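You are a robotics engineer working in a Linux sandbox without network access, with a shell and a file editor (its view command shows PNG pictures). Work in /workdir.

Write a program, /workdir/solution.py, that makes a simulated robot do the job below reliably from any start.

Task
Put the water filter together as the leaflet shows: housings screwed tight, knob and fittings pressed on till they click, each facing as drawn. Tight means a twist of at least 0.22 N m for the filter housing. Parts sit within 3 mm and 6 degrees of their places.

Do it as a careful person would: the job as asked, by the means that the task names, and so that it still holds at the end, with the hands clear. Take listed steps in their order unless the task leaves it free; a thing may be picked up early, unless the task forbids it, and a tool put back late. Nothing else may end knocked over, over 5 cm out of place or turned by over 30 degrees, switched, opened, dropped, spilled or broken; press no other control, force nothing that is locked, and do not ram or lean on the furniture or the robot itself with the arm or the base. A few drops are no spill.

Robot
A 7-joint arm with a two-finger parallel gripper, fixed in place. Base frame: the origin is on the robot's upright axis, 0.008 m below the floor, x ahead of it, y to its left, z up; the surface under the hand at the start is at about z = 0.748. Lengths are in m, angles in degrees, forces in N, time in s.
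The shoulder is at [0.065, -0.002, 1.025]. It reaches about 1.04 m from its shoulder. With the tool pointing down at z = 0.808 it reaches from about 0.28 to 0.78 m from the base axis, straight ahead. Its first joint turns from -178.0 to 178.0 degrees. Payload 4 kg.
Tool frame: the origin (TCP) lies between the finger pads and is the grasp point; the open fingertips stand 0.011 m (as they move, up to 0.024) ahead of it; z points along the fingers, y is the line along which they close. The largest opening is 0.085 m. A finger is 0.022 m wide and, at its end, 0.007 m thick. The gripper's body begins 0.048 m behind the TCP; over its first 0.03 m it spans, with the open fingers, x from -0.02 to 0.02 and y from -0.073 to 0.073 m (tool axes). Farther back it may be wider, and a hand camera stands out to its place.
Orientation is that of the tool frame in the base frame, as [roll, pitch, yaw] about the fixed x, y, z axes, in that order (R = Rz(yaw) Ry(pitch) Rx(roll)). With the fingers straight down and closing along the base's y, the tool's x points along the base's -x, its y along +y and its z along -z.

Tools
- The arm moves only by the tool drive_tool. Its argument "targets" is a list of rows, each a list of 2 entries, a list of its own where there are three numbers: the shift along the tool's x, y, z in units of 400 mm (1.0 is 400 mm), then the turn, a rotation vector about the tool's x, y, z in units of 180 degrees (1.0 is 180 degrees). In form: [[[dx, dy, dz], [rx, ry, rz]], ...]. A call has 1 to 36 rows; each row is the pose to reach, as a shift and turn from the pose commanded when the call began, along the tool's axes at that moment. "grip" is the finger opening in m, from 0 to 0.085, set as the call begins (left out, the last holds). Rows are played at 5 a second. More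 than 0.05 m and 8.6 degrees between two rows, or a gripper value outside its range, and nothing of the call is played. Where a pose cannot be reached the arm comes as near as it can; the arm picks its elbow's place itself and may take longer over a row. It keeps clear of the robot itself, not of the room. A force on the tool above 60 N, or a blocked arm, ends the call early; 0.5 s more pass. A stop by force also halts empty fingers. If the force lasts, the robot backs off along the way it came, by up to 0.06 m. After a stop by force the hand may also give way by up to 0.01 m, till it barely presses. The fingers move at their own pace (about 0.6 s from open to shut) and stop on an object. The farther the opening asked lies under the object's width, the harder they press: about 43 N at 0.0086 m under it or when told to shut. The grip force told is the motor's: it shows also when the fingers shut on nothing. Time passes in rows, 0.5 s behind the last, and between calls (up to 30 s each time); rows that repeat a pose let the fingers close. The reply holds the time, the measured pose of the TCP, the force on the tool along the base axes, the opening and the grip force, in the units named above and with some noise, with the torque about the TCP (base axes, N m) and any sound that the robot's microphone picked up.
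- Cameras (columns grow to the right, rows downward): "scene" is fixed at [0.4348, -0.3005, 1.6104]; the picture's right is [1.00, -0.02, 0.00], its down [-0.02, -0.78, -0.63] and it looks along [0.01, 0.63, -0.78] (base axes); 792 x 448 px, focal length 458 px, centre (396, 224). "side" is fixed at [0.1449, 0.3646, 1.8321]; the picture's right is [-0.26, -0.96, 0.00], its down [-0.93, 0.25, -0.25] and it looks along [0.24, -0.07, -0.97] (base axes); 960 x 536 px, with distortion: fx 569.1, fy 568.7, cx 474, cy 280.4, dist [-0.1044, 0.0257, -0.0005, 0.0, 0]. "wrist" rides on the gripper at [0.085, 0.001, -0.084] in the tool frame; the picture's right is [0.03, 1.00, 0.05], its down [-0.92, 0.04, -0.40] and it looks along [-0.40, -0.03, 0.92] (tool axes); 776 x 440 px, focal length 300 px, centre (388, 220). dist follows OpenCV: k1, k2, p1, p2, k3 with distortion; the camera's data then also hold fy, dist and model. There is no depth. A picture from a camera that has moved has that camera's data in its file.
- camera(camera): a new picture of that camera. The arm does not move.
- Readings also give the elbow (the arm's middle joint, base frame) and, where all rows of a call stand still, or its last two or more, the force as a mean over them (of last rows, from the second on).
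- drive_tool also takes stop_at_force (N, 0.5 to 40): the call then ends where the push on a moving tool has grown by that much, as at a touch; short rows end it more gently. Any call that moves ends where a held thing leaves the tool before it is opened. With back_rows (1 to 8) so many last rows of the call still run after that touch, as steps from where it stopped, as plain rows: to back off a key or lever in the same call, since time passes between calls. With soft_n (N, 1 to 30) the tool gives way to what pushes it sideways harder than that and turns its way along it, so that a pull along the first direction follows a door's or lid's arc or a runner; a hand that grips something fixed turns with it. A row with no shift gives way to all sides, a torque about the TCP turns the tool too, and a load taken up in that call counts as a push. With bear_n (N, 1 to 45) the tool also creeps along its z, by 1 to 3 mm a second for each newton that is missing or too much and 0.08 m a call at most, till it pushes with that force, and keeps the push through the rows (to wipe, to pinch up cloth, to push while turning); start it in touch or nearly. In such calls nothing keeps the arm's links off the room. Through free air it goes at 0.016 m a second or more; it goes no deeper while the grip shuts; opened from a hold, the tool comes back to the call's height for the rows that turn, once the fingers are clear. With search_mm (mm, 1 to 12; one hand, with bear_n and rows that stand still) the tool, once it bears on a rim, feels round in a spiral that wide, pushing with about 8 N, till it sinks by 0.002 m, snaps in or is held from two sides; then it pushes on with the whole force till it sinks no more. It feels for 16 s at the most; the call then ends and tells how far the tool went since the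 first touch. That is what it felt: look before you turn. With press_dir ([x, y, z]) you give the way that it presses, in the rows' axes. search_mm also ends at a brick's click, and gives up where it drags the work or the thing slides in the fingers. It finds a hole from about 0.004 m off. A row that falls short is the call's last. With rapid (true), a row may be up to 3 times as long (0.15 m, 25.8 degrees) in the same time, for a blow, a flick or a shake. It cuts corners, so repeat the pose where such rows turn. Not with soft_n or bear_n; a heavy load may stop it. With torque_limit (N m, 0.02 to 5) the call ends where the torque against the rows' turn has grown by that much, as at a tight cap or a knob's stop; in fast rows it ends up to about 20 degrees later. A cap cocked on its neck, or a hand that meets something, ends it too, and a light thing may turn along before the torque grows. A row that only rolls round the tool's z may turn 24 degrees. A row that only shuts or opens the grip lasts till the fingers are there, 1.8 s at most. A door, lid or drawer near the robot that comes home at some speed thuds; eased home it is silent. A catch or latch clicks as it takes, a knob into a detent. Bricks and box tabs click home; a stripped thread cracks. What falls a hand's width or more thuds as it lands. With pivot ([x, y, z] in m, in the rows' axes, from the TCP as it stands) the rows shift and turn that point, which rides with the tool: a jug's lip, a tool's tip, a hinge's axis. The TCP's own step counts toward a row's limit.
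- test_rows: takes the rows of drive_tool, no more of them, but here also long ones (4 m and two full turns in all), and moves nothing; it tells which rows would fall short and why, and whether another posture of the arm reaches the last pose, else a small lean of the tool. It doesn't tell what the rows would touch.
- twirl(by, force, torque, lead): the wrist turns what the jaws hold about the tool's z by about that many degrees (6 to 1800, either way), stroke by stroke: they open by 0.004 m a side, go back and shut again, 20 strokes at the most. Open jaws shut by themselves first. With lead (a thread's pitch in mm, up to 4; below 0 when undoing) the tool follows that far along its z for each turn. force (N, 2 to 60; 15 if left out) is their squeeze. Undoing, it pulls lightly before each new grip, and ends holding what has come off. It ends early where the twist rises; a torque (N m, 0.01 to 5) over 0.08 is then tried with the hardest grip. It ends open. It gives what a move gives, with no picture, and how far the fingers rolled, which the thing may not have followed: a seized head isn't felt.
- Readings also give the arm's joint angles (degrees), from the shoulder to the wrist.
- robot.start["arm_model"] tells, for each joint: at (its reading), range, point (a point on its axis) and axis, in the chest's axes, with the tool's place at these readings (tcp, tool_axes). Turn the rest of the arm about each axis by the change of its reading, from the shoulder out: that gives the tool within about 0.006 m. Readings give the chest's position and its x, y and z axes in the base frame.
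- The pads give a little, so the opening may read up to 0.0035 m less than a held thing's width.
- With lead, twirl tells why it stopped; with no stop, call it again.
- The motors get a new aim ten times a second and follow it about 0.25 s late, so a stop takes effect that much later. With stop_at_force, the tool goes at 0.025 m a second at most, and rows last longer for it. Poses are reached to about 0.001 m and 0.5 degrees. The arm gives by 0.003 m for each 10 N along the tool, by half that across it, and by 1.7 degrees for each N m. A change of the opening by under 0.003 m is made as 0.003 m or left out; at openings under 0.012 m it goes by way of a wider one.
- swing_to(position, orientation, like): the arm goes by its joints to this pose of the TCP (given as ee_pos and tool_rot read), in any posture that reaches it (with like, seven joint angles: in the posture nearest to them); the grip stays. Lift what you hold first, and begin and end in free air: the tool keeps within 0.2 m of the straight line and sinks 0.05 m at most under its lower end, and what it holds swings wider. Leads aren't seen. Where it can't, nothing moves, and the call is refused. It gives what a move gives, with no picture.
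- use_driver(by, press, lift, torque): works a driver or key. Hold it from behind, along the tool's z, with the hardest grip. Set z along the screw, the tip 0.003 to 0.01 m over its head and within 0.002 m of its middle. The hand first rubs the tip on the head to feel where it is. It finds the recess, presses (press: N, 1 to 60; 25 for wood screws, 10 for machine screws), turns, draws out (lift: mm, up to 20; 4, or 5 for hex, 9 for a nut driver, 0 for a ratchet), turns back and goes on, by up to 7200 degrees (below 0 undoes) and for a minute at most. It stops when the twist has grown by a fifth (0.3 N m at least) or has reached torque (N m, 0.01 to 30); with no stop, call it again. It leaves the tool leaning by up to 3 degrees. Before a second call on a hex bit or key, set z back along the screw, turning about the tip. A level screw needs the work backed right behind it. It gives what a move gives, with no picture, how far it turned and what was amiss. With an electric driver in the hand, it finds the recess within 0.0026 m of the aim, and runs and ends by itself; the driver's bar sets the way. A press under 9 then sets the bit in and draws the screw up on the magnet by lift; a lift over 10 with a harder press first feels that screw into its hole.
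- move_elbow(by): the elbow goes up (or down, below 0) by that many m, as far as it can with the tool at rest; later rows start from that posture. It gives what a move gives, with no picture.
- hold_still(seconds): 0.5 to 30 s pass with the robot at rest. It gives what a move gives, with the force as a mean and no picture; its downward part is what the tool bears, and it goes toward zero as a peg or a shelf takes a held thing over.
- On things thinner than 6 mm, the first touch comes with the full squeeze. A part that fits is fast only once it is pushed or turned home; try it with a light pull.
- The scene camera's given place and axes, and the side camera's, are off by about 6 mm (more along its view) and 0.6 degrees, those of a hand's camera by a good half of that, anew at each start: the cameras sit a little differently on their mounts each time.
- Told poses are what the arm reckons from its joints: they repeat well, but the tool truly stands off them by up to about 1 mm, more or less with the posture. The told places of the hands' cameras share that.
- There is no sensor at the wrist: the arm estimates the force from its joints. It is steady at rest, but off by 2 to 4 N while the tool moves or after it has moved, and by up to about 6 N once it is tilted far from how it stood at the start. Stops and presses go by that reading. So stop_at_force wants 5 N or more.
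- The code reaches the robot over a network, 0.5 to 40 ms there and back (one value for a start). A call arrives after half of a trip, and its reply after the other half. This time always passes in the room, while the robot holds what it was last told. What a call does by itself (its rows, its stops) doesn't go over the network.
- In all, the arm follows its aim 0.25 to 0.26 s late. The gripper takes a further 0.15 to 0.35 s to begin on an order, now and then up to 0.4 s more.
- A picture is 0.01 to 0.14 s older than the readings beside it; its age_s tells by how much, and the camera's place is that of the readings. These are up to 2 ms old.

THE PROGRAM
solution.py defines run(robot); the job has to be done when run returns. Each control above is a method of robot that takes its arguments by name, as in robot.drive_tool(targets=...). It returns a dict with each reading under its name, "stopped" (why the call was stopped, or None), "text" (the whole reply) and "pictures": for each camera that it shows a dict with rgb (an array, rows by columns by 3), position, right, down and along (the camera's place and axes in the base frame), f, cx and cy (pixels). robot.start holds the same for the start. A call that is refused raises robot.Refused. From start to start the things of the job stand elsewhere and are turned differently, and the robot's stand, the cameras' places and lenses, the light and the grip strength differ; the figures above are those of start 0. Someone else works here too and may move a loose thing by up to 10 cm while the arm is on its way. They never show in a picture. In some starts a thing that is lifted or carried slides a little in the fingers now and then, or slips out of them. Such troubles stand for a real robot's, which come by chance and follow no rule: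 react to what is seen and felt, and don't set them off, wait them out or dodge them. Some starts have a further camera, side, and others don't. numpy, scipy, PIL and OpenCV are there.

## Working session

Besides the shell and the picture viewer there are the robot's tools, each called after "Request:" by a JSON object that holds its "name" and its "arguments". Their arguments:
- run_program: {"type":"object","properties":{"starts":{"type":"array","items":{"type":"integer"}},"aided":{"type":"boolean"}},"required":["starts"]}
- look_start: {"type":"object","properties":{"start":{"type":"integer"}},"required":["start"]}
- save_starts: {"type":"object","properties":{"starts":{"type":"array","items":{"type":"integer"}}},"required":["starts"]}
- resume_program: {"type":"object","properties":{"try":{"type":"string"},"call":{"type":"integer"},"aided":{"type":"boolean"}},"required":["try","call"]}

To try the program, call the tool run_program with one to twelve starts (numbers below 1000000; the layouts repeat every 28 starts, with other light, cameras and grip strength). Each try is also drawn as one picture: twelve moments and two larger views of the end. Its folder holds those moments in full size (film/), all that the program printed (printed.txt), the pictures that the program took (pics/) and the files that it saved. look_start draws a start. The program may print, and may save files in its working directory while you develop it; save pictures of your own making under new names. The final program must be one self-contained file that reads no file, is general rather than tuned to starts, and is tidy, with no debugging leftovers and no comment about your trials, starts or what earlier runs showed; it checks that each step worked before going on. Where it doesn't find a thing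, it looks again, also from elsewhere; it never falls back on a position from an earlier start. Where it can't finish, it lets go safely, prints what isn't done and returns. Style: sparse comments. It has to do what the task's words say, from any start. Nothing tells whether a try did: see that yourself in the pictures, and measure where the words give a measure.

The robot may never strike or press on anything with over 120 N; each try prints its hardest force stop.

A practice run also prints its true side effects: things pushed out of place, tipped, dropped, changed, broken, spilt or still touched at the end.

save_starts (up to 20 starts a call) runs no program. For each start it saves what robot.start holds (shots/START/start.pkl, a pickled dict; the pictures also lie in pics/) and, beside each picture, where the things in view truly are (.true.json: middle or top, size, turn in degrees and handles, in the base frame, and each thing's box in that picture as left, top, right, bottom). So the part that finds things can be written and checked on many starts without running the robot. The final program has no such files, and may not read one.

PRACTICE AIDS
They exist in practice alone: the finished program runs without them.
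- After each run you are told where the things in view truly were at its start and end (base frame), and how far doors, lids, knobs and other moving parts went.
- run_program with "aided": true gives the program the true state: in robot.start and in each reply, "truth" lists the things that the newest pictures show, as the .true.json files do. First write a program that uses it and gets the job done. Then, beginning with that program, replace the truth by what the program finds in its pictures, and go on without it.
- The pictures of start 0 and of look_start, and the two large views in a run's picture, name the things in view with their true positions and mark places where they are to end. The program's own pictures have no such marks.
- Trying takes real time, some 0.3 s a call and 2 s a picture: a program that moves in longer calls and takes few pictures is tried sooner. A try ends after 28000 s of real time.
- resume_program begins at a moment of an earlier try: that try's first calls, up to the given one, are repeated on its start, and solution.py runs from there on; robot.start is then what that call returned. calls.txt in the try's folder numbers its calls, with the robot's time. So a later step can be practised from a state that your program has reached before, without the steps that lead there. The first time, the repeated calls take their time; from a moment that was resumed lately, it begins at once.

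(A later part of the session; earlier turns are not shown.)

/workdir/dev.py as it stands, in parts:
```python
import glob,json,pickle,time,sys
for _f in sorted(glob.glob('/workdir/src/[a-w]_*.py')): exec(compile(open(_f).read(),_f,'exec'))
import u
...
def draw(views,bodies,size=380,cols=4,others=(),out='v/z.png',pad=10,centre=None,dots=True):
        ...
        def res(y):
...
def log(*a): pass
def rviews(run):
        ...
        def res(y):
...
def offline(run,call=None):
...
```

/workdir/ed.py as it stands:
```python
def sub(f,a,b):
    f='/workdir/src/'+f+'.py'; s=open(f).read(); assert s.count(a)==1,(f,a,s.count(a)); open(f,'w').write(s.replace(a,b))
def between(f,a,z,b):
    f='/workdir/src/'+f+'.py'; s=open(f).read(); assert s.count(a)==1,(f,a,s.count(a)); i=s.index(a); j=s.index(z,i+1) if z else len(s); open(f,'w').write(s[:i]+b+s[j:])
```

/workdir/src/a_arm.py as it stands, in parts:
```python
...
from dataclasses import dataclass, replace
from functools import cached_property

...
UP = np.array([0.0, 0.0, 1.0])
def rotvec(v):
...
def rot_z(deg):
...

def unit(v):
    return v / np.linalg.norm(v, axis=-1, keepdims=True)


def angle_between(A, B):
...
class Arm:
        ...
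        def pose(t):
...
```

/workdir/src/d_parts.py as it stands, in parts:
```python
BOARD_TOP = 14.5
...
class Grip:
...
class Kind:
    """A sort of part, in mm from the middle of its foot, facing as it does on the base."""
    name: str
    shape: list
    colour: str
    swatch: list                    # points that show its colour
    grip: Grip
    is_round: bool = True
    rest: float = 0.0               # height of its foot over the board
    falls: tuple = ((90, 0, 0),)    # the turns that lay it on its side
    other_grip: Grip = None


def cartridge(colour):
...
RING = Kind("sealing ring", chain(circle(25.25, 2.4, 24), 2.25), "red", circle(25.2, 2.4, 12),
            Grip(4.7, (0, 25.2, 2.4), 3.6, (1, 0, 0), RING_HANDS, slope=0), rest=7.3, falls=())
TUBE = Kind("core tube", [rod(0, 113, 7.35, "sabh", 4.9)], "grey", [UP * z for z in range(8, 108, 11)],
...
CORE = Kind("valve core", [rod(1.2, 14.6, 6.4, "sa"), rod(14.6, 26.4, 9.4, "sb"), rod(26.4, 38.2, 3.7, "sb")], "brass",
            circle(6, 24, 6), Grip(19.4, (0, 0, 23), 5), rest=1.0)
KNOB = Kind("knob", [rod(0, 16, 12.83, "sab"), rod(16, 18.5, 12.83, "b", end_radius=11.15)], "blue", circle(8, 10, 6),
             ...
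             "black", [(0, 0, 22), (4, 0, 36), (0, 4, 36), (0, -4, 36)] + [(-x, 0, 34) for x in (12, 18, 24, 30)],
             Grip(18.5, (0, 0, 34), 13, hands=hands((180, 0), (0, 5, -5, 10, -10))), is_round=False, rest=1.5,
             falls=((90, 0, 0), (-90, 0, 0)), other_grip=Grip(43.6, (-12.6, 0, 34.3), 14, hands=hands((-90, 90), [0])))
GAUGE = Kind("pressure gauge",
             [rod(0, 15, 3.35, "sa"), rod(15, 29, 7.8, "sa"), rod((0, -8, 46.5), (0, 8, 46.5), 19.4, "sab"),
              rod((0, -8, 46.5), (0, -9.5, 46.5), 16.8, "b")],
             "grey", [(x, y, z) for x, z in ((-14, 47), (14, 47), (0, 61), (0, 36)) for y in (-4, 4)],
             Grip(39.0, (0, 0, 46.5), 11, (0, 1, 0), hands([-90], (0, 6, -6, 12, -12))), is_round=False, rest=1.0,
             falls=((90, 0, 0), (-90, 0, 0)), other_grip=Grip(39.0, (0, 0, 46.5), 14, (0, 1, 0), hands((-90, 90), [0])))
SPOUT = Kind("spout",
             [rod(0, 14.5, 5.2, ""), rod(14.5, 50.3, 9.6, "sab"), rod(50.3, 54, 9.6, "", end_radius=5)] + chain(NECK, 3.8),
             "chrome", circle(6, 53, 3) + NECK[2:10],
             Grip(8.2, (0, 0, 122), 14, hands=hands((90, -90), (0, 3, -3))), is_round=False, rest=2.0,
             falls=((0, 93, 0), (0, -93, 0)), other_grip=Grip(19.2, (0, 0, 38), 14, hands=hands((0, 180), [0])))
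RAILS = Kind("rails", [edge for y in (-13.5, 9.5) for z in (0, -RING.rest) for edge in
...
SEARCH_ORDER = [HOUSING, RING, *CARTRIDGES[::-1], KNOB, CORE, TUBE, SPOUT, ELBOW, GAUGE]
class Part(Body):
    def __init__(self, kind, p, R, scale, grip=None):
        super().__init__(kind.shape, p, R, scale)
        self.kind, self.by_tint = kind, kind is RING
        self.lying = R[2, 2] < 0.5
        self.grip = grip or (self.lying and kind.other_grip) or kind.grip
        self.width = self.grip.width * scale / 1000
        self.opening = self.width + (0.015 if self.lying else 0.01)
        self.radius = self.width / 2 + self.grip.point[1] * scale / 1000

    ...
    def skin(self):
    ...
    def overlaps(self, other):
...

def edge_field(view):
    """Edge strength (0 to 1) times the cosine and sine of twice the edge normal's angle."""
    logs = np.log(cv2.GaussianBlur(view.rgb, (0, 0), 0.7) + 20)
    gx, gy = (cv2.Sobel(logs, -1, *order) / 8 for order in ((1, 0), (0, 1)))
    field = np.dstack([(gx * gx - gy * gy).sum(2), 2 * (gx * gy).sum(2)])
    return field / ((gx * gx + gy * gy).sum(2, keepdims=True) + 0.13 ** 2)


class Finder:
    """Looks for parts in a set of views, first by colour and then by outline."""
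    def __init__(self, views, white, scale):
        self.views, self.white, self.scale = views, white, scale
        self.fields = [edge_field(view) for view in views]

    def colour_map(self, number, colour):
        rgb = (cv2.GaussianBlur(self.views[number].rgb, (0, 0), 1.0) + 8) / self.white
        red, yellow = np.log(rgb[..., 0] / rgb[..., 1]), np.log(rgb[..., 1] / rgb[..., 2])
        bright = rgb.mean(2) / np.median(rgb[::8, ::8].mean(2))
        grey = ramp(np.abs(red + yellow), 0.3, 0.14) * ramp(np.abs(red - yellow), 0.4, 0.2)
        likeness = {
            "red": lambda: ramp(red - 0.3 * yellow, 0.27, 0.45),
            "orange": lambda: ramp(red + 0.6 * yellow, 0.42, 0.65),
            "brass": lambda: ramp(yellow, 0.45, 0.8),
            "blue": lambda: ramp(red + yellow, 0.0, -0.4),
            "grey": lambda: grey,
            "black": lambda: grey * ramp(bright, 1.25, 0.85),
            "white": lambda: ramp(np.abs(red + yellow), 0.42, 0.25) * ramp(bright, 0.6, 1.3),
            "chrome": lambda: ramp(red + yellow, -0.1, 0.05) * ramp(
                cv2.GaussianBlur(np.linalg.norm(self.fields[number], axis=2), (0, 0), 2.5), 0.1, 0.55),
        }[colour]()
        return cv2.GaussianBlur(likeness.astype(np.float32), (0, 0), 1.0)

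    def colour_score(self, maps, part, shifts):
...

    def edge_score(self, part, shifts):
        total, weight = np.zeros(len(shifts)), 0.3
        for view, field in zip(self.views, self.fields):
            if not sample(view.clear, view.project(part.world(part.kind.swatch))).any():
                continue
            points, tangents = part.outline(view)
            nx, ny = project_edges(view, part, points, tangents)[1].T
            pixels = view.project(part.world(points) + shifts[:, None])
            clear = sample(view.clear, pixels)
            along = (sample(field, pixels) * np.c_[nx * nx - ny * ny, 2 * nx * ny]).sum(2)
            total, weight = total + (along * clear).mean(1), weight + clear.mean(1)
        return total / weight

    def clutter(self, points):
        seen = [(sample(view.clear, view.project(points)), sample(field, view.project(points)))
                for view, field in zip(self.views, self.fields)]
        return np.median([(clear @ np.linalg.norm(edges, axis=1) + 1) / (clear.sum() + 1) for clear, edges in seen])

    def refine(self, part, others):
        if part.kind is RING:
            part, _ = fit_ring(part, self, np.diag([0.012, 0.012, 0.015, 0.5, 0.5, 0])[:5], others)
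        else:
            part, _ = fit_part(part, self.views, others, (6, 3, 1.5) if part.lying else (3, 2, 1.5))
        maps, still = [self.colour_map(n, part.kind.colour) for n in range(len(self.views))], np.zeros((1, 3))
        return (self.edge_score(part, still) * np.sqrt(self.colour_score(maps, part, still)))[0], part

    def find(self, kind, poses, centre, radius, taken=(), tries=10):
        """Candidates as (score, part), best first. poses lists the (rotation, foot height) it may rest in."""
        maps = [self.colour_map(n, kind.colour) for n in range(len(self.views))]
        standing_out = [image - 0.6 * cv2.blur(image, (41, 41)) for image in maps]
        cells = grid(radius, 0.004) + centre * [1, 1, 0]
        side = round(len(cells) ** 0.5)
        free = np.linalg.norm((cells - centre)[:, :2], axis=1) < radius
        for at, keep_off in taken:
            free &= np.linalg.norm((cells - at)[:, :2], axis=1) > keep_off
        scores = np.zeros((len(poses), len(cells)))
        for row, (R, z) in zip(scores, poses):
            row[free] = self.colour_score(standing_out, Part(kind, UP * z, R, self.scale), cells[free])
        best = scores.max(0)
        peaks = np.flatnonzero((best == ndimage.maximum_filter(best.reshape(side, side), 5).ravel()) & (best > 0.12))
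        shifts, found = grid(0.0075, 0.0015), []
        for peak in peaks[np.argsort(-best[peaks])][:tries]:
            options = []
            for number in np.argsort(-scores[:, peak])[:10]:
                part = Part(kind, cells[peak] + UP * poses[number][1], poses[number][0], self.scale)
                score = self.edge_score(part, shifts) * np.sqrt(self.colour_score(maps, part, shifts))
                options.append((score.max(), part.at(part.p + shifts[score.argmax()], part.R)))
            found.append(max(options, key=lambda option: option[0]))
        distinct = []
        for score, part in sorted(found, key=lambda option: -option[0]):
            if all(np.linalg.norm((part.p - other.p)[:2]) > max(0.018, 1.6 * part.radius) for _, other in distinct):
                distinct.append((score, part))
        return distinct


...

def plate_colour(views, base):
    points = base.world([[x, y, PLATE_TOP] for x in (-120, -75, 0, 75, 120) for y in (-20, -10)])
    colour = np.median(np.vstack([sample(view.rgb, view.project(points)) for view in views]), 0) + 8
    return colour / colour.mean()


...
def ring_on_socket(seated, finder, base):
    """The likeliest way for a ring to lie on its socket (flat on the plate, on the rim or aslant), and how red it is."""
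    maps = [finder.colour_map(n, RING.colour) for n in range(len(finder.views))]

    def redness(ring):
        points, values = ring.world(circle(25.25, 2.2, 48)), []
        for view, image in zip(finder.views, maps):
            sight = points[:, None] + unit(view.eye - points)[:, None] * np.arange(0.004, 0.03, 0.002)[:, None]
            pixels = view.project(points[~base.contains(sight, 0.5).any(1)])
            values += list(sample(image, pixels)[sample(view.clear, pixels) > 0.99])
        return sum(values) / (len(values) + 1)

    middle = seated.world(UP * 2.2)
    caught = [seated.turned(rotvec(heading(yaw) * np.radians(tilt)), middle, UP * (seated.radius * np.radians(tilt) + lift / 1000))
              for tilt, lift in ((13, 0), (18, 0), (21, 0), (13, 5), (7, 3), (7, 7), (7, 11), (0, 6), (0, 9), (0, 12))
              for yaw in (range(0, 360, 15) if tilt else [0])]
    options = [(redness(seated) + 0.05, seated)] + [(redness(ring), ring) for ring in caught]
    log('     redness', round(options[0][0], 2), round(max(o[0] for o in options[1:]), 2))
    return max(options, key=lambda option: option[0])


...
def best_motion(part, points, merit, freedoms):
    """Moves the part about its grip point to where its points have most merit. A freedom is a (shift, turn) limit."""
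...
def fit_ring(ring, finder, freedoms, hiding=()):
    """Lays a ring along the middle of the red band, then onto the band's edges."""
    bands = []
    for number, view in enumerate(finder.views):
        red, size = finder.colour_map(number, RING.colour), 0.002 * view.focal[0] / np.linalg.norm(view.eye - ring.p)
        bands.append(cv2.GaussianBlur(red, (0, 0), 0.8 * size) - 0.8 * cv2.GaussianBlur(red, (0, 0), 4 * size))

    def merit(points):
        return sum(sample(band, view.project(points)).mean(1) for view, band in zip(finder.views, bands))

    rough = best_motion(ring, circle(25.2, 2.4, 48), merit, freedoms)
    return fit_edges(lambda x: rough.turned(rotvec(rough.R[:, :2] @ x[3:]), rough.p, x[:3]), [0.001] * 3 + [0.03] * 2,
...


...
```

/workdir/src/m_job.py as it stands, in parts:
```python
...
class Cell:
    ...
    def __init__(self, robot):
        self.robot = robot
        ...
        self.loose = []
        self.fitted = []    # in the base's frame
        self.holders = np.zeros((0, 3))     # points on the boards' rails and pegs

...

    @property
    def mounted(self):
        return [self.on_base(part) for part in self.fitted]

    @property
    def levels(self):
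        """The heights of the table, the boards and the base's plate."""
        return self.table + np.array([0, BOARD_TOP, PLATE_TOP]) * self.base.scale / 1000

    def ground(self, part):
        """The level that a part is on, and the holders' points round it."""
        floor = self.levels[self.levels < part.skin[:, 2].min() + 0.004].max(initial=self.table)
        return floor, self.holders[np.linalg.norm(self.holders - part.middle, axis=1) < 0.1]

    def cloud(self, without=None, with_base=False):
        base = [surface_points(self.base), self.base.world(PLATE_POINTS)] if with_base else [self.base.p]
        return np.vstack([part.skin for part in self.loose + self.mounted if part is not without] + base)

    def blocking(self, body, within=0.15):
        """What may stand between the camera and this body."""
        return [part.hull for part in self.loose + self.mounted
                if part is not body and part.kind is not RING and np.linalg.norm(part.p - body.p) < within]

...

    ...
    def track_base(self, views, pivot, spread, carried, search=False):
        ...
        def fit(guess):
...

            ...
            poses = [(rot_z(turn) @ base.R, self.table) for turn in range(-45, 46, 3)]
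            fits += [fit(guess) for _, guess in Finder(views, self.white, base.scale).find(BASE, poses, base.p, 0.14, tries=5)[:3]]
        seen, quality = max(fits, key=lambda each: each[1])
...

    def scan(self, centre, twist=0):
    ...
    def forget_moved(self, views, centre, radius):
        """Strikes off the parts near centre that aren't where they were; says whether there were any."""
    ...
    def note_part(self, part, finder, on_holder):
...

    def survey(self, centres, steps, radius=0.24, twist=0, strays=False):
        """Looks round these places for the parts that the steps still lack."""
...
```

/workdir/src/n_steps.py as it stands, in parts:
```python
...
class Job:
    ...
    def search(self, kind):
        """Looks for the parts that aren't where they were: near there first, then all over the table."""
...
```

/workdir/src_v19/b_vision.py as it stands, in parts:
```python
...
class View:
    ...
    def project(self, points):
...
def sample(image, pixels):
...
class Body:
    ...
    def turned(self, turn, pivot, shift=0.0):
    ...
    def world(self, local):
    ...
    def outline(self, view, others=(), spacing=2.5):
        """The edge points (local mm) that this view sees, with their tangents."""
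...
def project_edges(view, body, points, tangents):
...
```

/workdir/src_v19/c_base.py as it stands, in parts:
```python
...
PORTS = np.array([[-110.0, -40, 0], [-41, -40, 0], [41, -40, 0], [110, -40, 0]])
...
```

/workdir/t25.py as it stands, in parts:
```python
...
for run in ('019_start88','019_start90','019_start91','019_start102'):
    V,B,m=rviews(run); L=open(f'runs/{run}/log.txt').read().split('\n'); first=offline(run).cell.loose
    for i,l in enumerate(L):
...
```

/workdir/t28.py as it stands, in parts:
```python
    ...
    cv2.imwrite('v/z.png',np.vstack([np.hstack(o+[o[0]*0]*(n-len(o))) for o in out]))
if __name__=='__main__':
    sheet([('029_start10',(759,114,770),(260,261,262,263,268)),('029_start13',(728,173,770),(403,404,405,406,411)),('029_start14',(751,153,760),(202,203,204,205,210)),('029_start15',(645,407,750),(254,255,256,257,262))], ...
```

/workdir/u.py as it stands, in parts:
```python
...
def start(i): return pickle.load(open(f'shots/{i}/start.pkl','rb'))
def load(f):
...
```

View /workdir/v/z.png

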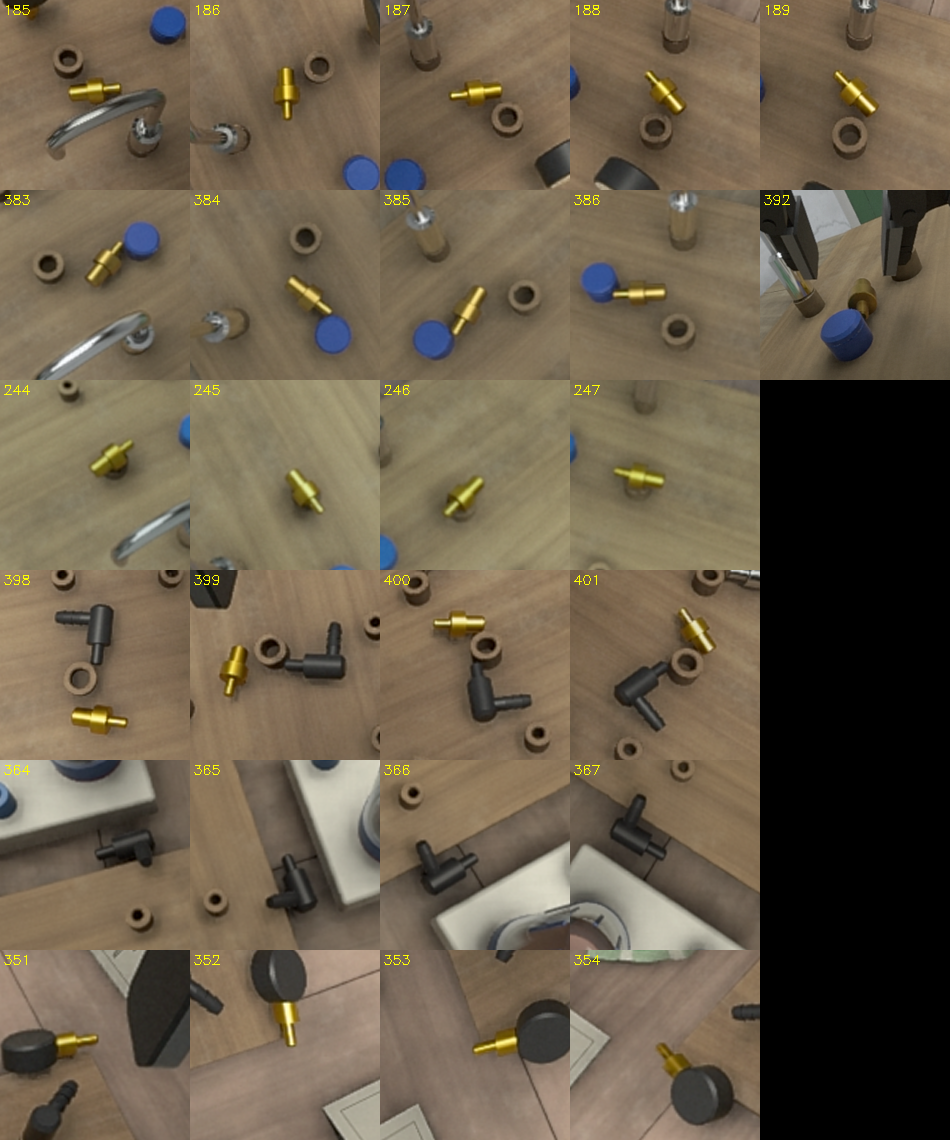

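```bash
cd /workdir && cp -r src src_v29 && cat > e5.py <<'E'
from ed import *
between('d_parts','    def find(self, kind, poses','def plate_colour','''    def find(self, kind, poses, centre, radius, taken=(), tries=10, variants=10):
        """Candidates as (score, part), best first. poses lists the (rotation, foot height) it may rest in."""
        maps = [self.colour_map(n, kind.colour) for n in range(len(self.views))]
        standing_out = [image - 0.6 * cv2.blur(image, (41, 41)) for image in maps]
        cells = grid(radius, 0.004) + centre * [1, 1, 0]
        side = round(len(cells) ** 0.5)
        free = np.linalg.norm((cells - centre)[:, :2], axis=1) < radius
        for at, keep_off in taken:
            free &= np.linalg.norm((cells - at)[:, :2], axis=1) > keep_off
        parts = [Part(kind, UP * z, R, self.scale) for R, z in poses]
        parts = [part.at(part.p - part.lying * part.world(kind.swatch).mean(0) * [1, 1, 0], part.R) for part in parts]
        scores = np.zeros((len(parts), len(cells)))
        for row, part in zip(scores, parts):
            row[free] = self.colour_score(standing_out, part, cells[free])
        best = scores.max(0)
        peaks = np.flatnonzero((best == ndimage.maximum_filter(best.reshape(side, side), 5).ravel()) & (best > 0.12))
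        found = [max((self.settle(parts[n], maps, grid(0.0075, 0.0015) + cells[peak])
                      for n in np.argsort(-scores[:, peak])[:variants]), key=first)
                 for peak in peaks[np.argsort(-best[peaks])][:tries]]
        distinct = []
        for score, part in sorted(found, key=first, reverse=True):
            if all(np.linalg.norm((part.p - other.p)[:2]) > max(0.018, 1.6 * part.radius) for _, other in distinct):
                distinct.append((score, part))
        return distinct

    def settle(self, part, maps, shifts):
        scores = self.edge_score(part, shifts) * np.sqrt(self.colour_score(maps, part, shifts))
        return scores.max(), part.at(part.p + shifts[scores.argmax()], part.R)

    def tumble(self, part, others):
        """A fallen part may lie either way round, rolled over or propped up: tries these from a rough pose."""
        maps = [self.colour_map(n, part.kind.colour) for n in range(len(self.views))]
        shifts = np.vstack([grid(0.006, 0.002) + UP * z for z in np.arange(-0.009, 0.0091, 0.003)])

        def best(start, turns, count=1):
            pivot = start.world(start.kind.swatch).mean(0)
            return sorted((self.settle(start.turned(turn, pivot), maps, shifts) for turn in turns), key=first)[-count:]

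        def about(axis, angles):
            return [rotvec(axis * np.radians(deg)) for deg in angles]

        options = []
        for _, guess in best(part, about(UP, range(0, 360, 10)), 4):
            for span in (180, 30):
                if not part.kind.is_round:
                    guess = best(guess, about(guess.R[:, 2], range(-span, span, 10)))[0][1]
                tilts = about(unit(np.cross(UP, guess.R[:, 2])), range(-16, 17, 8))
                guess = best(guess, [turn @ tilt for turn in about(UP, (-5, 0, 5)) for tilt in tilts])[0][1]
            options.append(self.refine(guess, others))
        return max(options, key=first)


def grid(radius, step):
    line = np.arange(-round(radius / step), round(radius / step) + 1) * step
    return np.array([[x, y, 0] for x in line for y in line])


def standing_poses(kind, z):
    sag = rotvec([np.radians(3.5 if kind is SPOUT else 0), 0, 0])
    yaws = [0] if kind.is_round else range(0, 180 if kind is GAUGE else 360, 10 if kind is SPOUT else 15)
    return [(rot_z(yaw) @ sag, z) for yaw in yaws]


def lying_poses(kind, floor, scale):
    fallen = [Part(kind, np.zeros(3), rotvec(np.radians(turn)), scale) for turn in kind.falls]
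    return [(rot_z(yaw) @ part.R, floor - part.skin[:, 2].min()) for part in fallen for yaw in range(0, 360, 10)]


''')
sub('a_arm','def unit(v):','''def first(pair):
    return pair[0]


def unit(v):''')
import re,glob
for f in glob.glob('src/[a-w]_*.py'):
    s=open(f).read()
    s=re.sub(r'key=lambda (\w+): \1\[0\]','key=first',s); s=re.sub(r'key=lambda (\w+): -\1\[0\]','key=first, reverse=True',s)
    open(f,'w').write(s)
between('m_job','    def survey(self',None,'''    def on_boards(self, kind, finder, centre, radius, taken):
        base = self.base
        taken = taken + [(base.world([x, 0, 0]), 0.09) for x in (-85, 0, 85)]
        hits = finder.find(kind, standing_poses(kind, base.world(UP * (BOARD_TOP + kind.rest))[2]), centre, radius, taken)
        return [finder.refine(part, self.blocking(part)) for _, part in hits[:5]]

    def astray(self, step, finder, centre, radius, taken):
        """Candidates for a part that stands or lies anywhere, its seat included."""
        base, kind = self.base, step.kind
        in_seat = [pose for z in np.arange(step.seat, step.mouth + 1, 3) for pose in standing_poses(kind, base.world(UP * z)[2])]
        hits = finder.find(kind, in_seat, base.world(step.at), 0.006)
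        taken = taken + [(port, 0.018) for port in base.world(PORTS)]
        if not kind.collar:
            hits += finder.find(kind, [pose for z in self.levels for pose in standing_poses(kind, z)], centre, radius, taken)[:3]
        hits = [finder.refine(part, self.blocking(part)) for _, part in hits]
        if kind.falls:
            poses = [pose for z in self.levels for pose in lying_poses(kind, z, base.scale)]
            hits += [finder.tumble(part, self.blocking(part)) for _, part in finder.find(kind, poses, centre, radius, taken, 6, 30)[:2]]
        return hits

    def survey(self, centres, steps, radius=0.24, twist=0, strays=False):
        """Looks round these places for the parts that the steps still lack."""
        finders = [(self.scan(centre, twist), centre) for centre in centres]
        for finder, centre in finders:
            self.forget_moved(finder.views, centre, 0.16)
        for kind in SEARCH_ORDER:
            its_steps = [step for step in steps if step.kind is kind]
            wanted = len(its_steps) - sum(part.kind is kind for part in self.loose)
            if wanted <= 0:
                continue
            hits, taken = [], [(part.p, part.radius + 0.003) for part in self.loose + self.mounted if not part.lying]
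            for finder, centre in finders:
                found = self.on_boards(kind, finder, centre, radius, taken)
                found += self.astray(its_steps[0], finder, centre, radius, taken) if strays else []
                hits += [(*hit, finder) for hit in found]
            log(' ', kind.name, sorted([round(hit[0], 2) for hit in hits])[::-1][:wanted + 2], finders[-1][0].views[-1].tag)
            for score, part, finder in sorted(hits, key=first, reverse=True):
                if wanted and score > 0.12 and not any(part.overlaps(other) for other in self.loose):
                    self.note_part(part, finder, not strays)
                    wanted -= 1
''')
sub('d_parts',"    other_grip: Grip = None\n","    other_grip: Grip = None\n    collar: float = 0.0             # radius of the holder without which it doesn't stand\n")
sub('d_parts',"Grip(19.4, (0, 0, 23), 5), rest=1.0)","Grip(19.4, (0, 0, 23), 5), rest=1.0, collar=12)")
sub('d_parts',"is_round=False, rest=1.5,","is_round=False, rest=1.5, collar=9.5,")
sub('d_parts',"is_round=False, rest=1.0,","is_round=False, rest=1.0, collar=8.5,")
sub('d_parts',"is_round=False, rest=2.0,","is_round=False, rest=2.0, collar=10,")
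E
python e5.py; cat > t29.py <<'E'
# replays the first survey after each harness drop
from dev import *
import re
def cases(run):
    L=open(f'runs/{run}/log.txt').read().split('\n'); out=[]
    for i,l in enumerate(L):
        if 'MISHAP dropped' in l:
            m=[re.match(r'  [a-z][a-z ]* \[.*\] (\d+)$',x) for x in L[i+1:i+5]]; m=[x for x in m if x]
            if m: out.append((int(l.split()[-1]),int(m[0].group(1))))
    return out
def replay(run,call,tag,name=None):
    job=offline(run,call); c=job.cell; V=rviews(run)[0][tag-3:tag+1]
    c.scan=lambda *a: Finder(V,c.white,c.base.scale)
    before=list(c.loose); t=time.time()
    c.survey([np.r_[pickle.load(open(f'runs/{run}/state{call}.pkl','rb'))['last'][:2],c.table+.02]],[s for s in job.todo if s.kind.name==name],0.18,strays=True)
    return job,[p for p in c.loose if p not in before],V,time.time()-t
def stepname(run,call):
    return [m.group(1) for m in re.finditer(r'^([a-z ]+) [\d.]+ call (\d+)$',open(f'runs/{run}/log.txt').read(),re.M) if int(m.group(2))<call][-1]
if __name__=='__main__':
    import dev; dev.log=lambda *a: print(*a,end=' ') if 'dial' not in a[0] else None
    views=[];bodies=[];res={}
    for run in sys.argv[3:]:
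        for call,tag in cases(run):
            name=stepname(run,call)
            if not re.search(sys.argv[2],name): continue
            print(run[-2:],call,end=' '); job,new,V,t=replay(run,call,tag,name); print('%ds'%t)
            res[run,call]=[(p.kind.name,p.p,p.R) for p in new]
            for p in new: views+=[V[0],V[2]]; bodies+=[[p],[p]]
    draw(views,bodies,size=150,cols=10,out=f'v/{sys.argv[1]}.png'); pickle.dump(res,open(f'v/{sys.argv[1]}.pkl','wb'))
E
export OMP_NUM_THREADS=1 OPENBLAS_NUM_THREADS=1; (timeout 570 python t29.py a 'valve|knob|elbow|gauge|spout' 029_start10 029_start13 > v/a.txt 2>&1 &  timeout 570 python t29.py b 'valve|knob|elbow|gauge|spout' 029_start14 029_start15 > v/b.txt 2>&1; wait); cat v/a.txt v/b.txt; python -c "
import cv2,numpy as np; cv2.imwrite('v/z.png',np.vstack([cv2.imread('v/a.png'),cv2.imread('v/b.png')]))"
```

```text
10 805   valve core [np.float64(0.16), np.float64(0.01)] 188      (728,42,771.3 y-80 t93.2) 3s
10 1032   knob [np.float64(0.38), np.float64(0.21), np.float64(0.21)] 263      (753,113,779.3 y35 t115.2) 6s
10 1344   pressure gauge [np.float64(0.59), np.float64(0.23), np.float64(0.03)] 354      (755,256,774.8 y99 t100.2) 14s
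10 1381   spout [np.float64(0.13), np.float64(0.08), np.float64(0.02)] 364      (672,5,825.5 y-98 t117.1) 24s
10 1748   hose elbow [np.float64(0.26), np.float64(0.21), np.float64(0.07)] 401      (646,104,767.9 y104 t89.9) 11s
13 1487   valve core [np.float64(0.12), np.float64(-0.02)] 386 3s
13 1557   knob [np.float64(0.29), np.float64(0.16), np.float64(0.08)] 406      (740,167,774.8 y-67 t117.4) 6s
13 1814   pressure gauge [np.float64(0.21), np.float64(0.12), np.float64(0.11)] 490      (526,368,763.0 y-165 t87.6) 15s
13 1868   hose elbow [np.float64(0.12), np.float64(0.12), np.float64(0.08)] 501      (561,253,777.2 y-131 t82.6) 11s
13 2132   spout [np.float64(0.08), np.float64(0.08), np.float64(0.06)] 586 25s
14 809   valve core [np.float64(0.3), np.float64(0.01)] 177      (650,83,754.9 y-85 t77.6) 3s
14 908   knob [np.float64(0.57), np.float64(0.57), np.float64(0.38)] 205      (759,155,749.2 y0 t0.0) 6s
14 1169   pressure gauge [np.float64(0.44), np.float64(0.19), np.float64(0.05)] 286      (626,185,757.8 y172 t90.0) 15s
14 1262   spout [np.float64(0.06), np.float64(0.06), np.float64(0.04)] 301 24s
14 1477   hose elbow [np.float64(0.23), np.float64(0.13), np.float64(0.1)] 367      (639,185,729.4 y39 t68.5) 11s
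15 1080   valve core [np.float64(0.15), np.float64(0.08), np.float64(-0.0)] 247      (599,376,767.2 y-11 t90.3) 5s
15 1117   knob [np.float64(0.4), np.float64(0.4), np.float64(0.32)] 257      (642,413,746.2 y0 t0.0) 6s
15 1409   spout [np.float64(0.09), np.float64(0.06), np.float64(0.05)] 351 23s
15 1477   hose elbow [np.float64(0.16), np.float64(0.14), np.float64(0.05)] 373      (435,408,747.0 y60 t81.7) 10s
```

View /workdir/v/z.png

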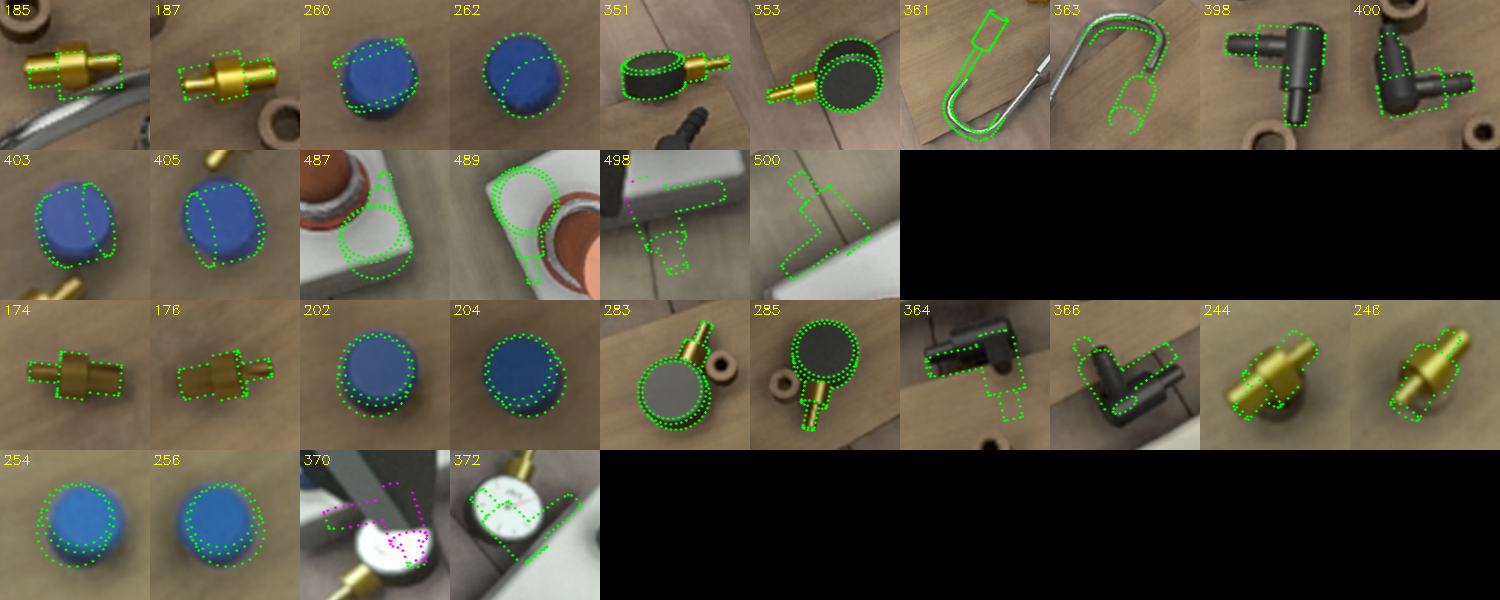

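```bash
cd /workdir && cat > e5.py <<'E'
from ed import *
between('d_parts','    def find(self, kind, poses','def grid(','''    def spots(self, parts, centre, radius, taken, count):
        """Where the colour of one of these parts stands out most: (shift, the parts in order of likeness)."""
        standing_out = [image - 0.6 * cv2.blur(image, (41, 41)) for image in self.maps(parts[0].kind)]
        cells = grid(radius, 0.004) + centre * [1, 1, 0]
        side = round(len(cells) ** 0.5)
        free = np.linalg.norm((cells - centre)[:, :2], axis=1) < radius
        for at, keep_off in taken:
            free &= np.linalg.norm((cells - at)[:, :2], axis=1) > keep_off
        scores = np.zeros((len(parts), len(cells)))
        for row, part in zip(scores, parts):
            row[free] = self.colour_score(standing_out, part, cells[free])
        best = scores.max(0)
        peaks = np.flatnonzero((best == ndimage.maximum_filter(best.reshape(side, side), 5).ravel()) & (best > 0.12))
        return [(cells[peak], [parts[n] for n in np.argsort(-scores[:, peak])]) for peak in peaks[np.argsort(-best[peaks])][:count]]

    def settle(self, part, shifts, coarse=False):
        scores = self.edge_score(part, shifts, coarse) * np.sqrt(self.colour_score(self.maps(part.kind), part, shifts))
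        return scores.max(), part.at(part.p + shifts[scores.argmax()], part.R)

    def find(self, kind, poses, centre, radius, taken=(), tries=10):
        """Standing candidates as (score, part), best first. poses lists the (rotation, foot height) it may have."""
        spots = self.spots([Part(kind, UP * z, R, self.scale) for R, z in poses], centre, radius, taken, tries)
        found = [max((self.settle(part, grid(0.0075, 0.0015) + at) for part in parts[:10]), key=first) for at, parts in spots]
        return distinct(found, lambda a, b: np.linalg.norm((a.p - b.p)[:2]) < max(0.018, 1.6 * a.radius))

    def find_fallen(self, kind, floors, centre, radius, taken):
        """The same for a part on its side, which may also be rolled over or propped up."""
        def laid(R, z):
            part = Part(kind, np.zeros(3), R, self.scale)
            return part.at(np.r_[-part.world(kind.swatch).mean(0)[:2], z - part.skin[:, 2].min()], R)

        def alike(a, b):
            return np.linalg.norm(a.p - b.p) < 0.015 and angle_between(a.R, b.R) < 25

        turns = [rot_z(yaw) @ rotvec([np.pi / 2, 0, 0]) @ rot_z(roll) for roll in kind.rolls
                 for yaw in range(0, 360, 15 if len(kind.rolls) > 2 else 6)]
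        spots = self.spots([laid(R, z) for R in turns for z in floors], centre, radius, taken, 12)
        shifts = np.vstack([grid(0.009, 0.003) + UP * z for z in (-0.006, 0, 0.006)])
        rough = [(max(self.settle(part, shifts + at, True)[0] for part in parts[:8]), at, parts) for at, parts in spots]
        found = [self.settle(part, shifts + at, True) for _, at, parts in sorted(rough, key=first)[-3:] for part in parts[:150]]
        freedoms = np.diag([0.004, 0.004, 0.007, 0.3, 0.3, 0.15])
        return [best_motion(part, *self.edge_merit(part), freedoms) for _, part in distinct(found, alike)[:8]]


def distinct(hits, alike):
    kept = []
    for score, part in sorted(hits, key=first, reverse=True):
        if not any(alike(part, other) for _, other in kept):
            kept.append((score, part))
    return kept


''')
between('d_parts','def lying_poses','def plate_colour','')
between('d_parts','    def edge_score(self','    def clutter(','''    def edge_merit(self, part, coarse=True):
        """The part's outline points, and a function that tells how well moved sets of them lie on edges."""
        outlines = []
        for view, field in zip(self.views, self.blurred_fields if coarse else self.fields):
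            if sample(view.clear, view.project(part.world(part.kind.swatch))).any():
                points, tangents = part.outline(view, spacing=4 if coarse else 2.5)
                nx, ny = project_edges(view, part, points, tangents)[1].T
                outlines.append((points, np.c_[nx * nx - ny * ny, 2 * nx * ny], view, field))

        def merit(moved):
            total, weight = np.zeros(len(moved)), 0.3
            for points, directions, view, field in outlines:
                pixels, moved = view.project(moved[:, :len(points)]), moved[:, len(points):]
                clear = sample(view.clear, pixels)
                total, weight = total + ((sample(field, pixels) * directions).sum(2) * clear).mean(1), weight + clear.mean(1)
            return total / weight

        return np.vstack([*map(first, outlines), np.zeros((0, 3))]), merit

    def edge_score(self, part, shifts, coarse=False):
        middle = shifts.mean(0)
        points, merit = self.edge_merit(part.at(part.p + middle, part.R), coarse)
        return merit(part.world(points) + shifts[:, None])

''')
sub('d_parts','''        self.fields = [edge_field(view) for view in views]
''','''        self.fields = [edge_field(view) for view in views]
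        self.blurred_fields = [cv2.GaussianBlur(field, (0, 0), 1.5) for field in self.fields]
        self.maps = cache(lambda kind: [self.colour_map(n, kind.colour) for n in range(len(views))])
''')
sub('a_arm','import cached_property','import cache, cached_property')
sub('d_parts','''        maps, still = [self.colour_map(n, part.kind.colour) for n in range(len(self.views))], np.zeros((1, 3))
        return (self.edge_score(part, still) * np.sqrt(self.colour_score(maps, part, still)))[0], part
''','''        return self.settle(part, np.zeros((1, 3)))
''')
sub('d_parts','''    maps = [finder.colour_map(n, RING.colour) for n in range(len(finder.views))]

''','')
sub('d_parts','in zip(finder.views, maps):','in zip(finder.views, finder.maps(RING)):')
sub('d_parts','''    for number, view in enumerate(finder.views):
        red, size = finder.colour_map(number, RING.colour), 0.002''','''    for view, red in zip(finder.views, finder.maps(RING)):
        size = 0.002''')
sub('d_parts',"    falls: tuple = ((90, 0, 0),)    # the turns that lay it on its side","    rolls: tuple = (0,)             # how it can be turned about its axis when on its side")
sub('d_parts',"falls=())","rolls=())")
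sub('d_parts',"falls=((90, 0, 0), (-90, 0, 0)), other_grip=Grip(43.6","rolls=(0, -45, -90, -135, 180), other_grip=Grip(43.6")
sub('d_parts',"falls=((90, 0, 0), (-90, 0, 0)), other_grip=Grip(39.0","rolls=(0, 35, -35, 90), other_grip=Grip(39.0")
sub('d_parts',"falls=((0, 93, 0), (0, -93, 0))","rolls=(90, -90)")
between('m_job','''        hits = [finder.refine(part, self.blocking(part)) for _, part in hits]
        if kind.falls''','    def survey','''        parts = [part for _, part in hits] + (finder.find_fallen(kind, self.levels, centre, radius, taken) if kind.rolls else [])
        return [finder.refine(part, self.blocking(part)) for part in parts]

''')
sub('m_job','[round(hit[0], 2) for hit in hits])','[round(float(hit[0]), 2) for hit in hits])')
E
python e5.py; cat > t29.sh <<'E'
export OMP_NUM_THREADS=1 OPENBLAS_NUM_THREADS=1; (timeout 570 python t29.py a "$1" 029_start10 029_start13 > v/a.txt 2>&1 &  timeout 570 python t29.py b "$1" 029_start14 029_start15 > v/b.txt 2>&1; wait); cat v/a.txt v/b.txt | tr -s ' '; python -c "
import cv2,numpy as np; cv2.imwrite('v/z.png',np.vstack([cv2.imread('v/a.png'),cv2.imread('v/b.png')]))"
E
sed -i 's/size=150,cols=10/size=120,cols=10/' t29.py; sh t29.sh 'valve|knob|elbow|gauge|spout'
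```

```text
10 805 valve core [0.2, 0.2, 0.15] 188 (688,31,766.1 y110 t84.7) 4s
10 1032 knob [0.64, 0.64, 0.34] 263 (758,105,763.1 y0 t0.0) 6s
10 1344 pressure gauge [0.27, 0.26, 0.24] 354 (523,307,783.0 y-12 t97.5) 10s
10 1381 spout [0.25, 0.23, 0.22] 364 (743,-19,762.7 y-99 t86.1) 18s
10 1748 hose elbow [0.52, 0.37, 0.31] 401 (690,78,771.8 y13 t90.1) 10s
13 1487 valve core [0.18, 0.14, 0.12] 386 (699,121,776.6 y150 t91.7) 4s
13 1557 knob [0.57, 0.57, 0.29] 406 (732,164,763.2 y0 t0.0) 6s
13 1814 pressure gauge [0.46, 0.28, 0.23] 490 (610,214,764.2 y-169 t0.4) 10s
13 1868 hose elbow [0.13, 0.11, 0.1] 501 (540,335,775.3 y36 t92.9) 10s
13 2132 spout [0.25, 0.12, 0.08] 586 (737,86,765.6 y-36 t5.4) 19s
14 809 valve core [0.29, 0.22, 0.12] 177 (650,83,755.9 y-84 t79.8) 4s
14 908 knob [0.6, 0.6, 0.35] 205 (760,156,749.5 y0 t0.1) 6s
14 1169 pressure gauge [0.43, 0.42, 0.4] 286 (630,184,759.1 y167 t91.9) 11s
14 1262 spout [0.21, 0.19, 0.19] 301 (766,32,741.8 y-178 t89.2) 19s
14 1477 hose elbow [0.43, 0.31, 0.28] 367 (591,198,742.0 y128 t90.3) 10s
15 1080 valve core [0.18, 0.12, 0.12] 247 (591,335,772.5 y159 t88.3) 5s
15 1117 knob [0.6, 0.6, 0.32] 257 (645,415,746.2 y0 t0.0) 5s
15 1409 spout [0.12, 0.1, 0.08] 351 20s
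15 1477 hose elbow [0.14, 0.12, 0.12] 373 (393,505,757.5 y69 t88.9) 9s
```

View /workdir/v/z.png

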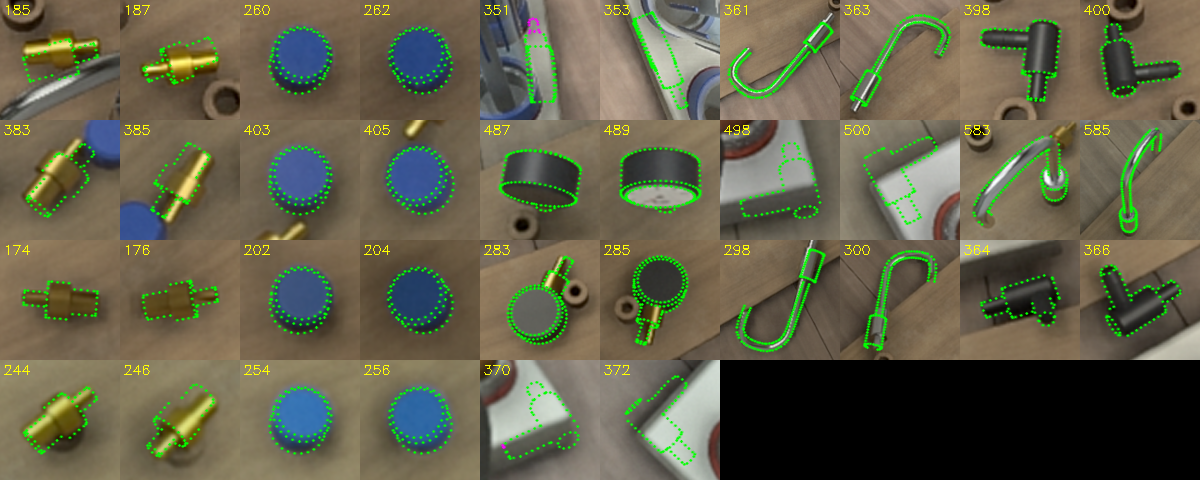

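```bash
cd /workdir && cat > e5.py <<'E'
from ed import *
between('d_parts','def edge_field','    gx, gy','''def edge_field(view, by_tint=False):
    """Edge strength (0 to 1) times the cosine and sine of twice the edge normal's angle."""
    logs = 3 * np.log(view.tint) if by_tint else np.log(cv2.GaussianBlur(view.rgb, (0, 0), 0.7) + 20)
''')
sub('d_parts','''        self.fields = [edge_field(view) for view in views]
        self.blurred_fields = [cv2.GaussianBlur(field, (0, 0), 1.5) for field in self.fields]
''','''        self.fields = cache(lambda by_tint=False, blur=0.1:
                            [cv2.GaussianBlur(edge_field(view, by_tint), (0, 0), blur) for view in views])
''')
sub('d_parts','self.blurred_fields if coarse else self.fields)','self.fields(part.by_tint and part.lying, 1.5 if coarse else 0.1))')
sub('d_parts','self.fields[number]','self.fields()[number]')
sub('d_parts','zip(self.views, self.fields)]','zip(self.views, self.fields())]')
sub('d_parts','''        self.kind, self.by_tint = kind, kind is RING
        self.lying = R[2, 2] < 0.5
''','''        self.kind, self.lying = kind, bool(R[2, 2] < 0.5)
        self.by_tint = kind is RING or (kind is CORE and self.lying)
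''')
between('m_job','    def on_boards','    def survey','''    @property
    def footprint(self):
        return [(self.base.world([x, 0, 0]), 0.09) for x in (-85, 0, 85)]

    def on_boards(self, kind, finder, centre, radius, taken):
        poses = standing_poses(kind, self.base.world(UP * (BOARD_TOP + kind.rest))[2])
        return finder.find(kind, poses, centre, radius, taken + self.footprint)[:5]

    def astray(self, step, finder, centre, radius, taken):
        """Candidates for a part that stands or lies anywhere, its seat included."""
        base, kind = self.base, step.kind
        in_seat = [pose for z in np.arange(step.seat, step.mouth + 1, 3) for pose in standing_poses(kind, base.world(UP * z)[2])]
        parts = finder.find(kind, in_seat, base.world(step.at), 0.006)
        taken = taken + [(port, 0.012) for port in base.world(PORTS)]
        if not kind.collar:
            parts += finder.find(kind, [pose for z in self.levels for pose in standing_poses(kind, z)], centre, radius, taken)[:4]
        for left_out in (taken, taken + self.footprint) if kind.rolls else []:
            parts += finder.find_fallen(kind, self.levels, centre, radius, left_out)
        return parts

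''')
sub('m_job',"hits += [(*hit, finder) for hit in found]","""for score, part in (finder.refine(part, self.blocking(part)) for part in found):
                    hits.append((score * 0.6 ** sum(map(part.overlaps, self.phantoms)), part, finder))""")
sub('m_job',"        self.fitted = []    #","        self.phantoms = []  # parts that weren't there on a closer look\n        self.fitted = []    #")
sub('m_job',"fits += [fit(guess) for _, guess in Finder","fits += [fit(guess) for guess in Finder")
between('d_parts','def distinct','def grid','''def distinct(hits, alike):
    """The parts of these (score, part), best first, without those that are like a better one."""
    kept = []
    for _, part in sorted(hits, key=first, reverse=True):
        if not any(alike(part, other) for other in kept):
            kept.append(part)
    return kept


''')
sub('d_parts','for _, part in distinct(found, alike)[:8]','for part in distinct(found, alike)[:8]')
sub('d_parts','Standing candidates as (score, part), best first.','Standing candidates, best first.')
E
python e5.py; sh t29.sh 'valve|gauge|housing|tube'| cut -c1-90; cat runs/0[12][0-9]_*/log.txt | awk '/^base/{p=1} / call /{p=0} p' | grep '^  [a-z]' | sed 's/\] [0-9]*$//' | awk -F'[' '{n=($1~/ring|housing|tube/)?3:1; split($2,a,", "); m=1; for(i=1;i<=n;i++) if(a[i]<m) m=a[i]; if(!($1 in lo)||m<lo[$1]) lo[$1]=m; if(a[n+1]>hi[$1]) hi[$1]=a[n+1]; s[$1]+=m; c[$1]++} END{for(k in lo) print k,lo[k],s[k]/c[k],hi[k]}'
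```

```text
10 220 core tube [0.47, 0.47, 0.19] 62 (273,604,762.7 y0 t0.1) 14s
10 266 core tube [0.37, 0.36, 0.35] 73 (455,437,777.7 y-67 t90.7) 13s
10 312 core tube [0.47, 0.47, 0.36] 84 (342,558,762.7 y0 t0.3) 13s
10 564 filter housing [0.32, 0.32, 0.08] 155 (551,106,762.2 y0 t0.1) 17s
10 645 filter housing [0.32, 0.32, 0.08] 166 (551,108,761.9 y0 t0.0) 16s
10 725 filter housing [0.33, 0.33, 0.06] 177 (558,16,762.5 y0 t0.0) 16s
10 805 valve core [0.43, 0.43, 0.23] 188 (687,39,770.6 y97 t84.4) 8s
10 1344 pressure gauge [0.59, 0.49, 0.48] 354 (755,256,774.8 y99 t100.1) 18s
13 212 core tube [0.52, 0.5, 0.46] 58 (286,560,763.6 y0 t0.8) 14s
13 258 core tube [0.48, 0.48, 0.39] 69 (277,643,763.5 y0 t0.1) 14s
13 304 core tube [0.52, 0.52, 0.52] 80 (226,698,768.4 y139 t84.3) 14s
13 1001 filter housing [0.3, 0.3, 0.1] 272 (498,109,763.1 y0 t0.0) 17s
13 1084 filter housing [0.28, 0.28, 0.09] 283 (567,67,763.3 y0 t0.0) 17s
13 1180 filter housing [0.41, 0.41, 0.4] 294 (712,-24,777.4 y33 t90.0) 18s
13 1487 valve core [0.36, 0.36, 0.35] 386 (696,123,774.6 y154 t90.1) 8s
13 1814 pressure gauge [0.46, 0.36, 0.35] 490 (610,214,764.2 y-169 t0.4) 18s
14 212 core tube [0.59, 0.59, 0.53] 58 (379,527,749.0 y0 t0.1) 13s
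14 258 core tube [0.52, 0.52, 0.39] 69 (303,582,752.6 y13 t89.5) 14s
14 304 core tube [0.39, 0.39, 0.39] 80 (300,583,752.1 y19 t89.3) 13s
14 518 filter housing [0.25, 0.25, 0.09] 132 (577,48,748.6 y0 t0.0) 17s
14 601 filter housing [0.31, 0.31, 0.28, 0.28] 143 (577,48,748.4 y0 t0.1) (635,-51,748.7 y
14 688 filter housing [0.27, 0.27, 0.11] 154 (575,42,748.1 y0 t0.1) 17s
14 809 valve core [0.42, 0.42, 0.41] 177 (651,83,755.6 y-84 t81.3) 8s
14 1169 pressure gauge [0.43, 0.43, 0.42] 286 (630,184,759.1 y167 t91.9) 19s
15 214 core tube [0.44, 0.44, 0.37] 58 (81,620,746.3 y0 t0.2) 12s
15 261 core tube [0.43, 0.43, 0.37] 70 (82,618,746.7 y0 t0.4) 12s
15 308 core tube [0.37, 0.37, 0.19] 81 (-9,657,746.0 y0 t0.4) 14s
15 581 gone [('pressure gauge', '(516,414,746.4 y-108 t0.4)')] filter housing [0.4, 0.4, 0
15 693 filter housing [0.43, 0.43, 0.38] 157 (506,292,774.0 y146 t90.1) 19s
15 913 filter housing [0.36, 0.36, 0.36] 196 (259,727,759.2 y-127 t89.5) 16s
15 1080 valve core [0.37, 0.37, 0.2] 247 (587,337,769.5 y156 t85.6) 9s
  pressure gauge  0.39 0.461379 0.25
  orange cartridge  0.1 0.456897 0.06
  knob  0.53 0.62 0.15
  hose elbow  0.36 0.512759 0.19
  valve core  0.33] 0.431034 0.17
  core tube  0.32 0.425862 0.25
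  spout  0.12 0.203793 0.15
  white cartridge  0.4 0.46069 0.2
  black cartridge  0.44 0.643448 0.22
  sealing ring  0.38 0.471379 0.07
  filter housing  0.22 0.294138 0.09
```

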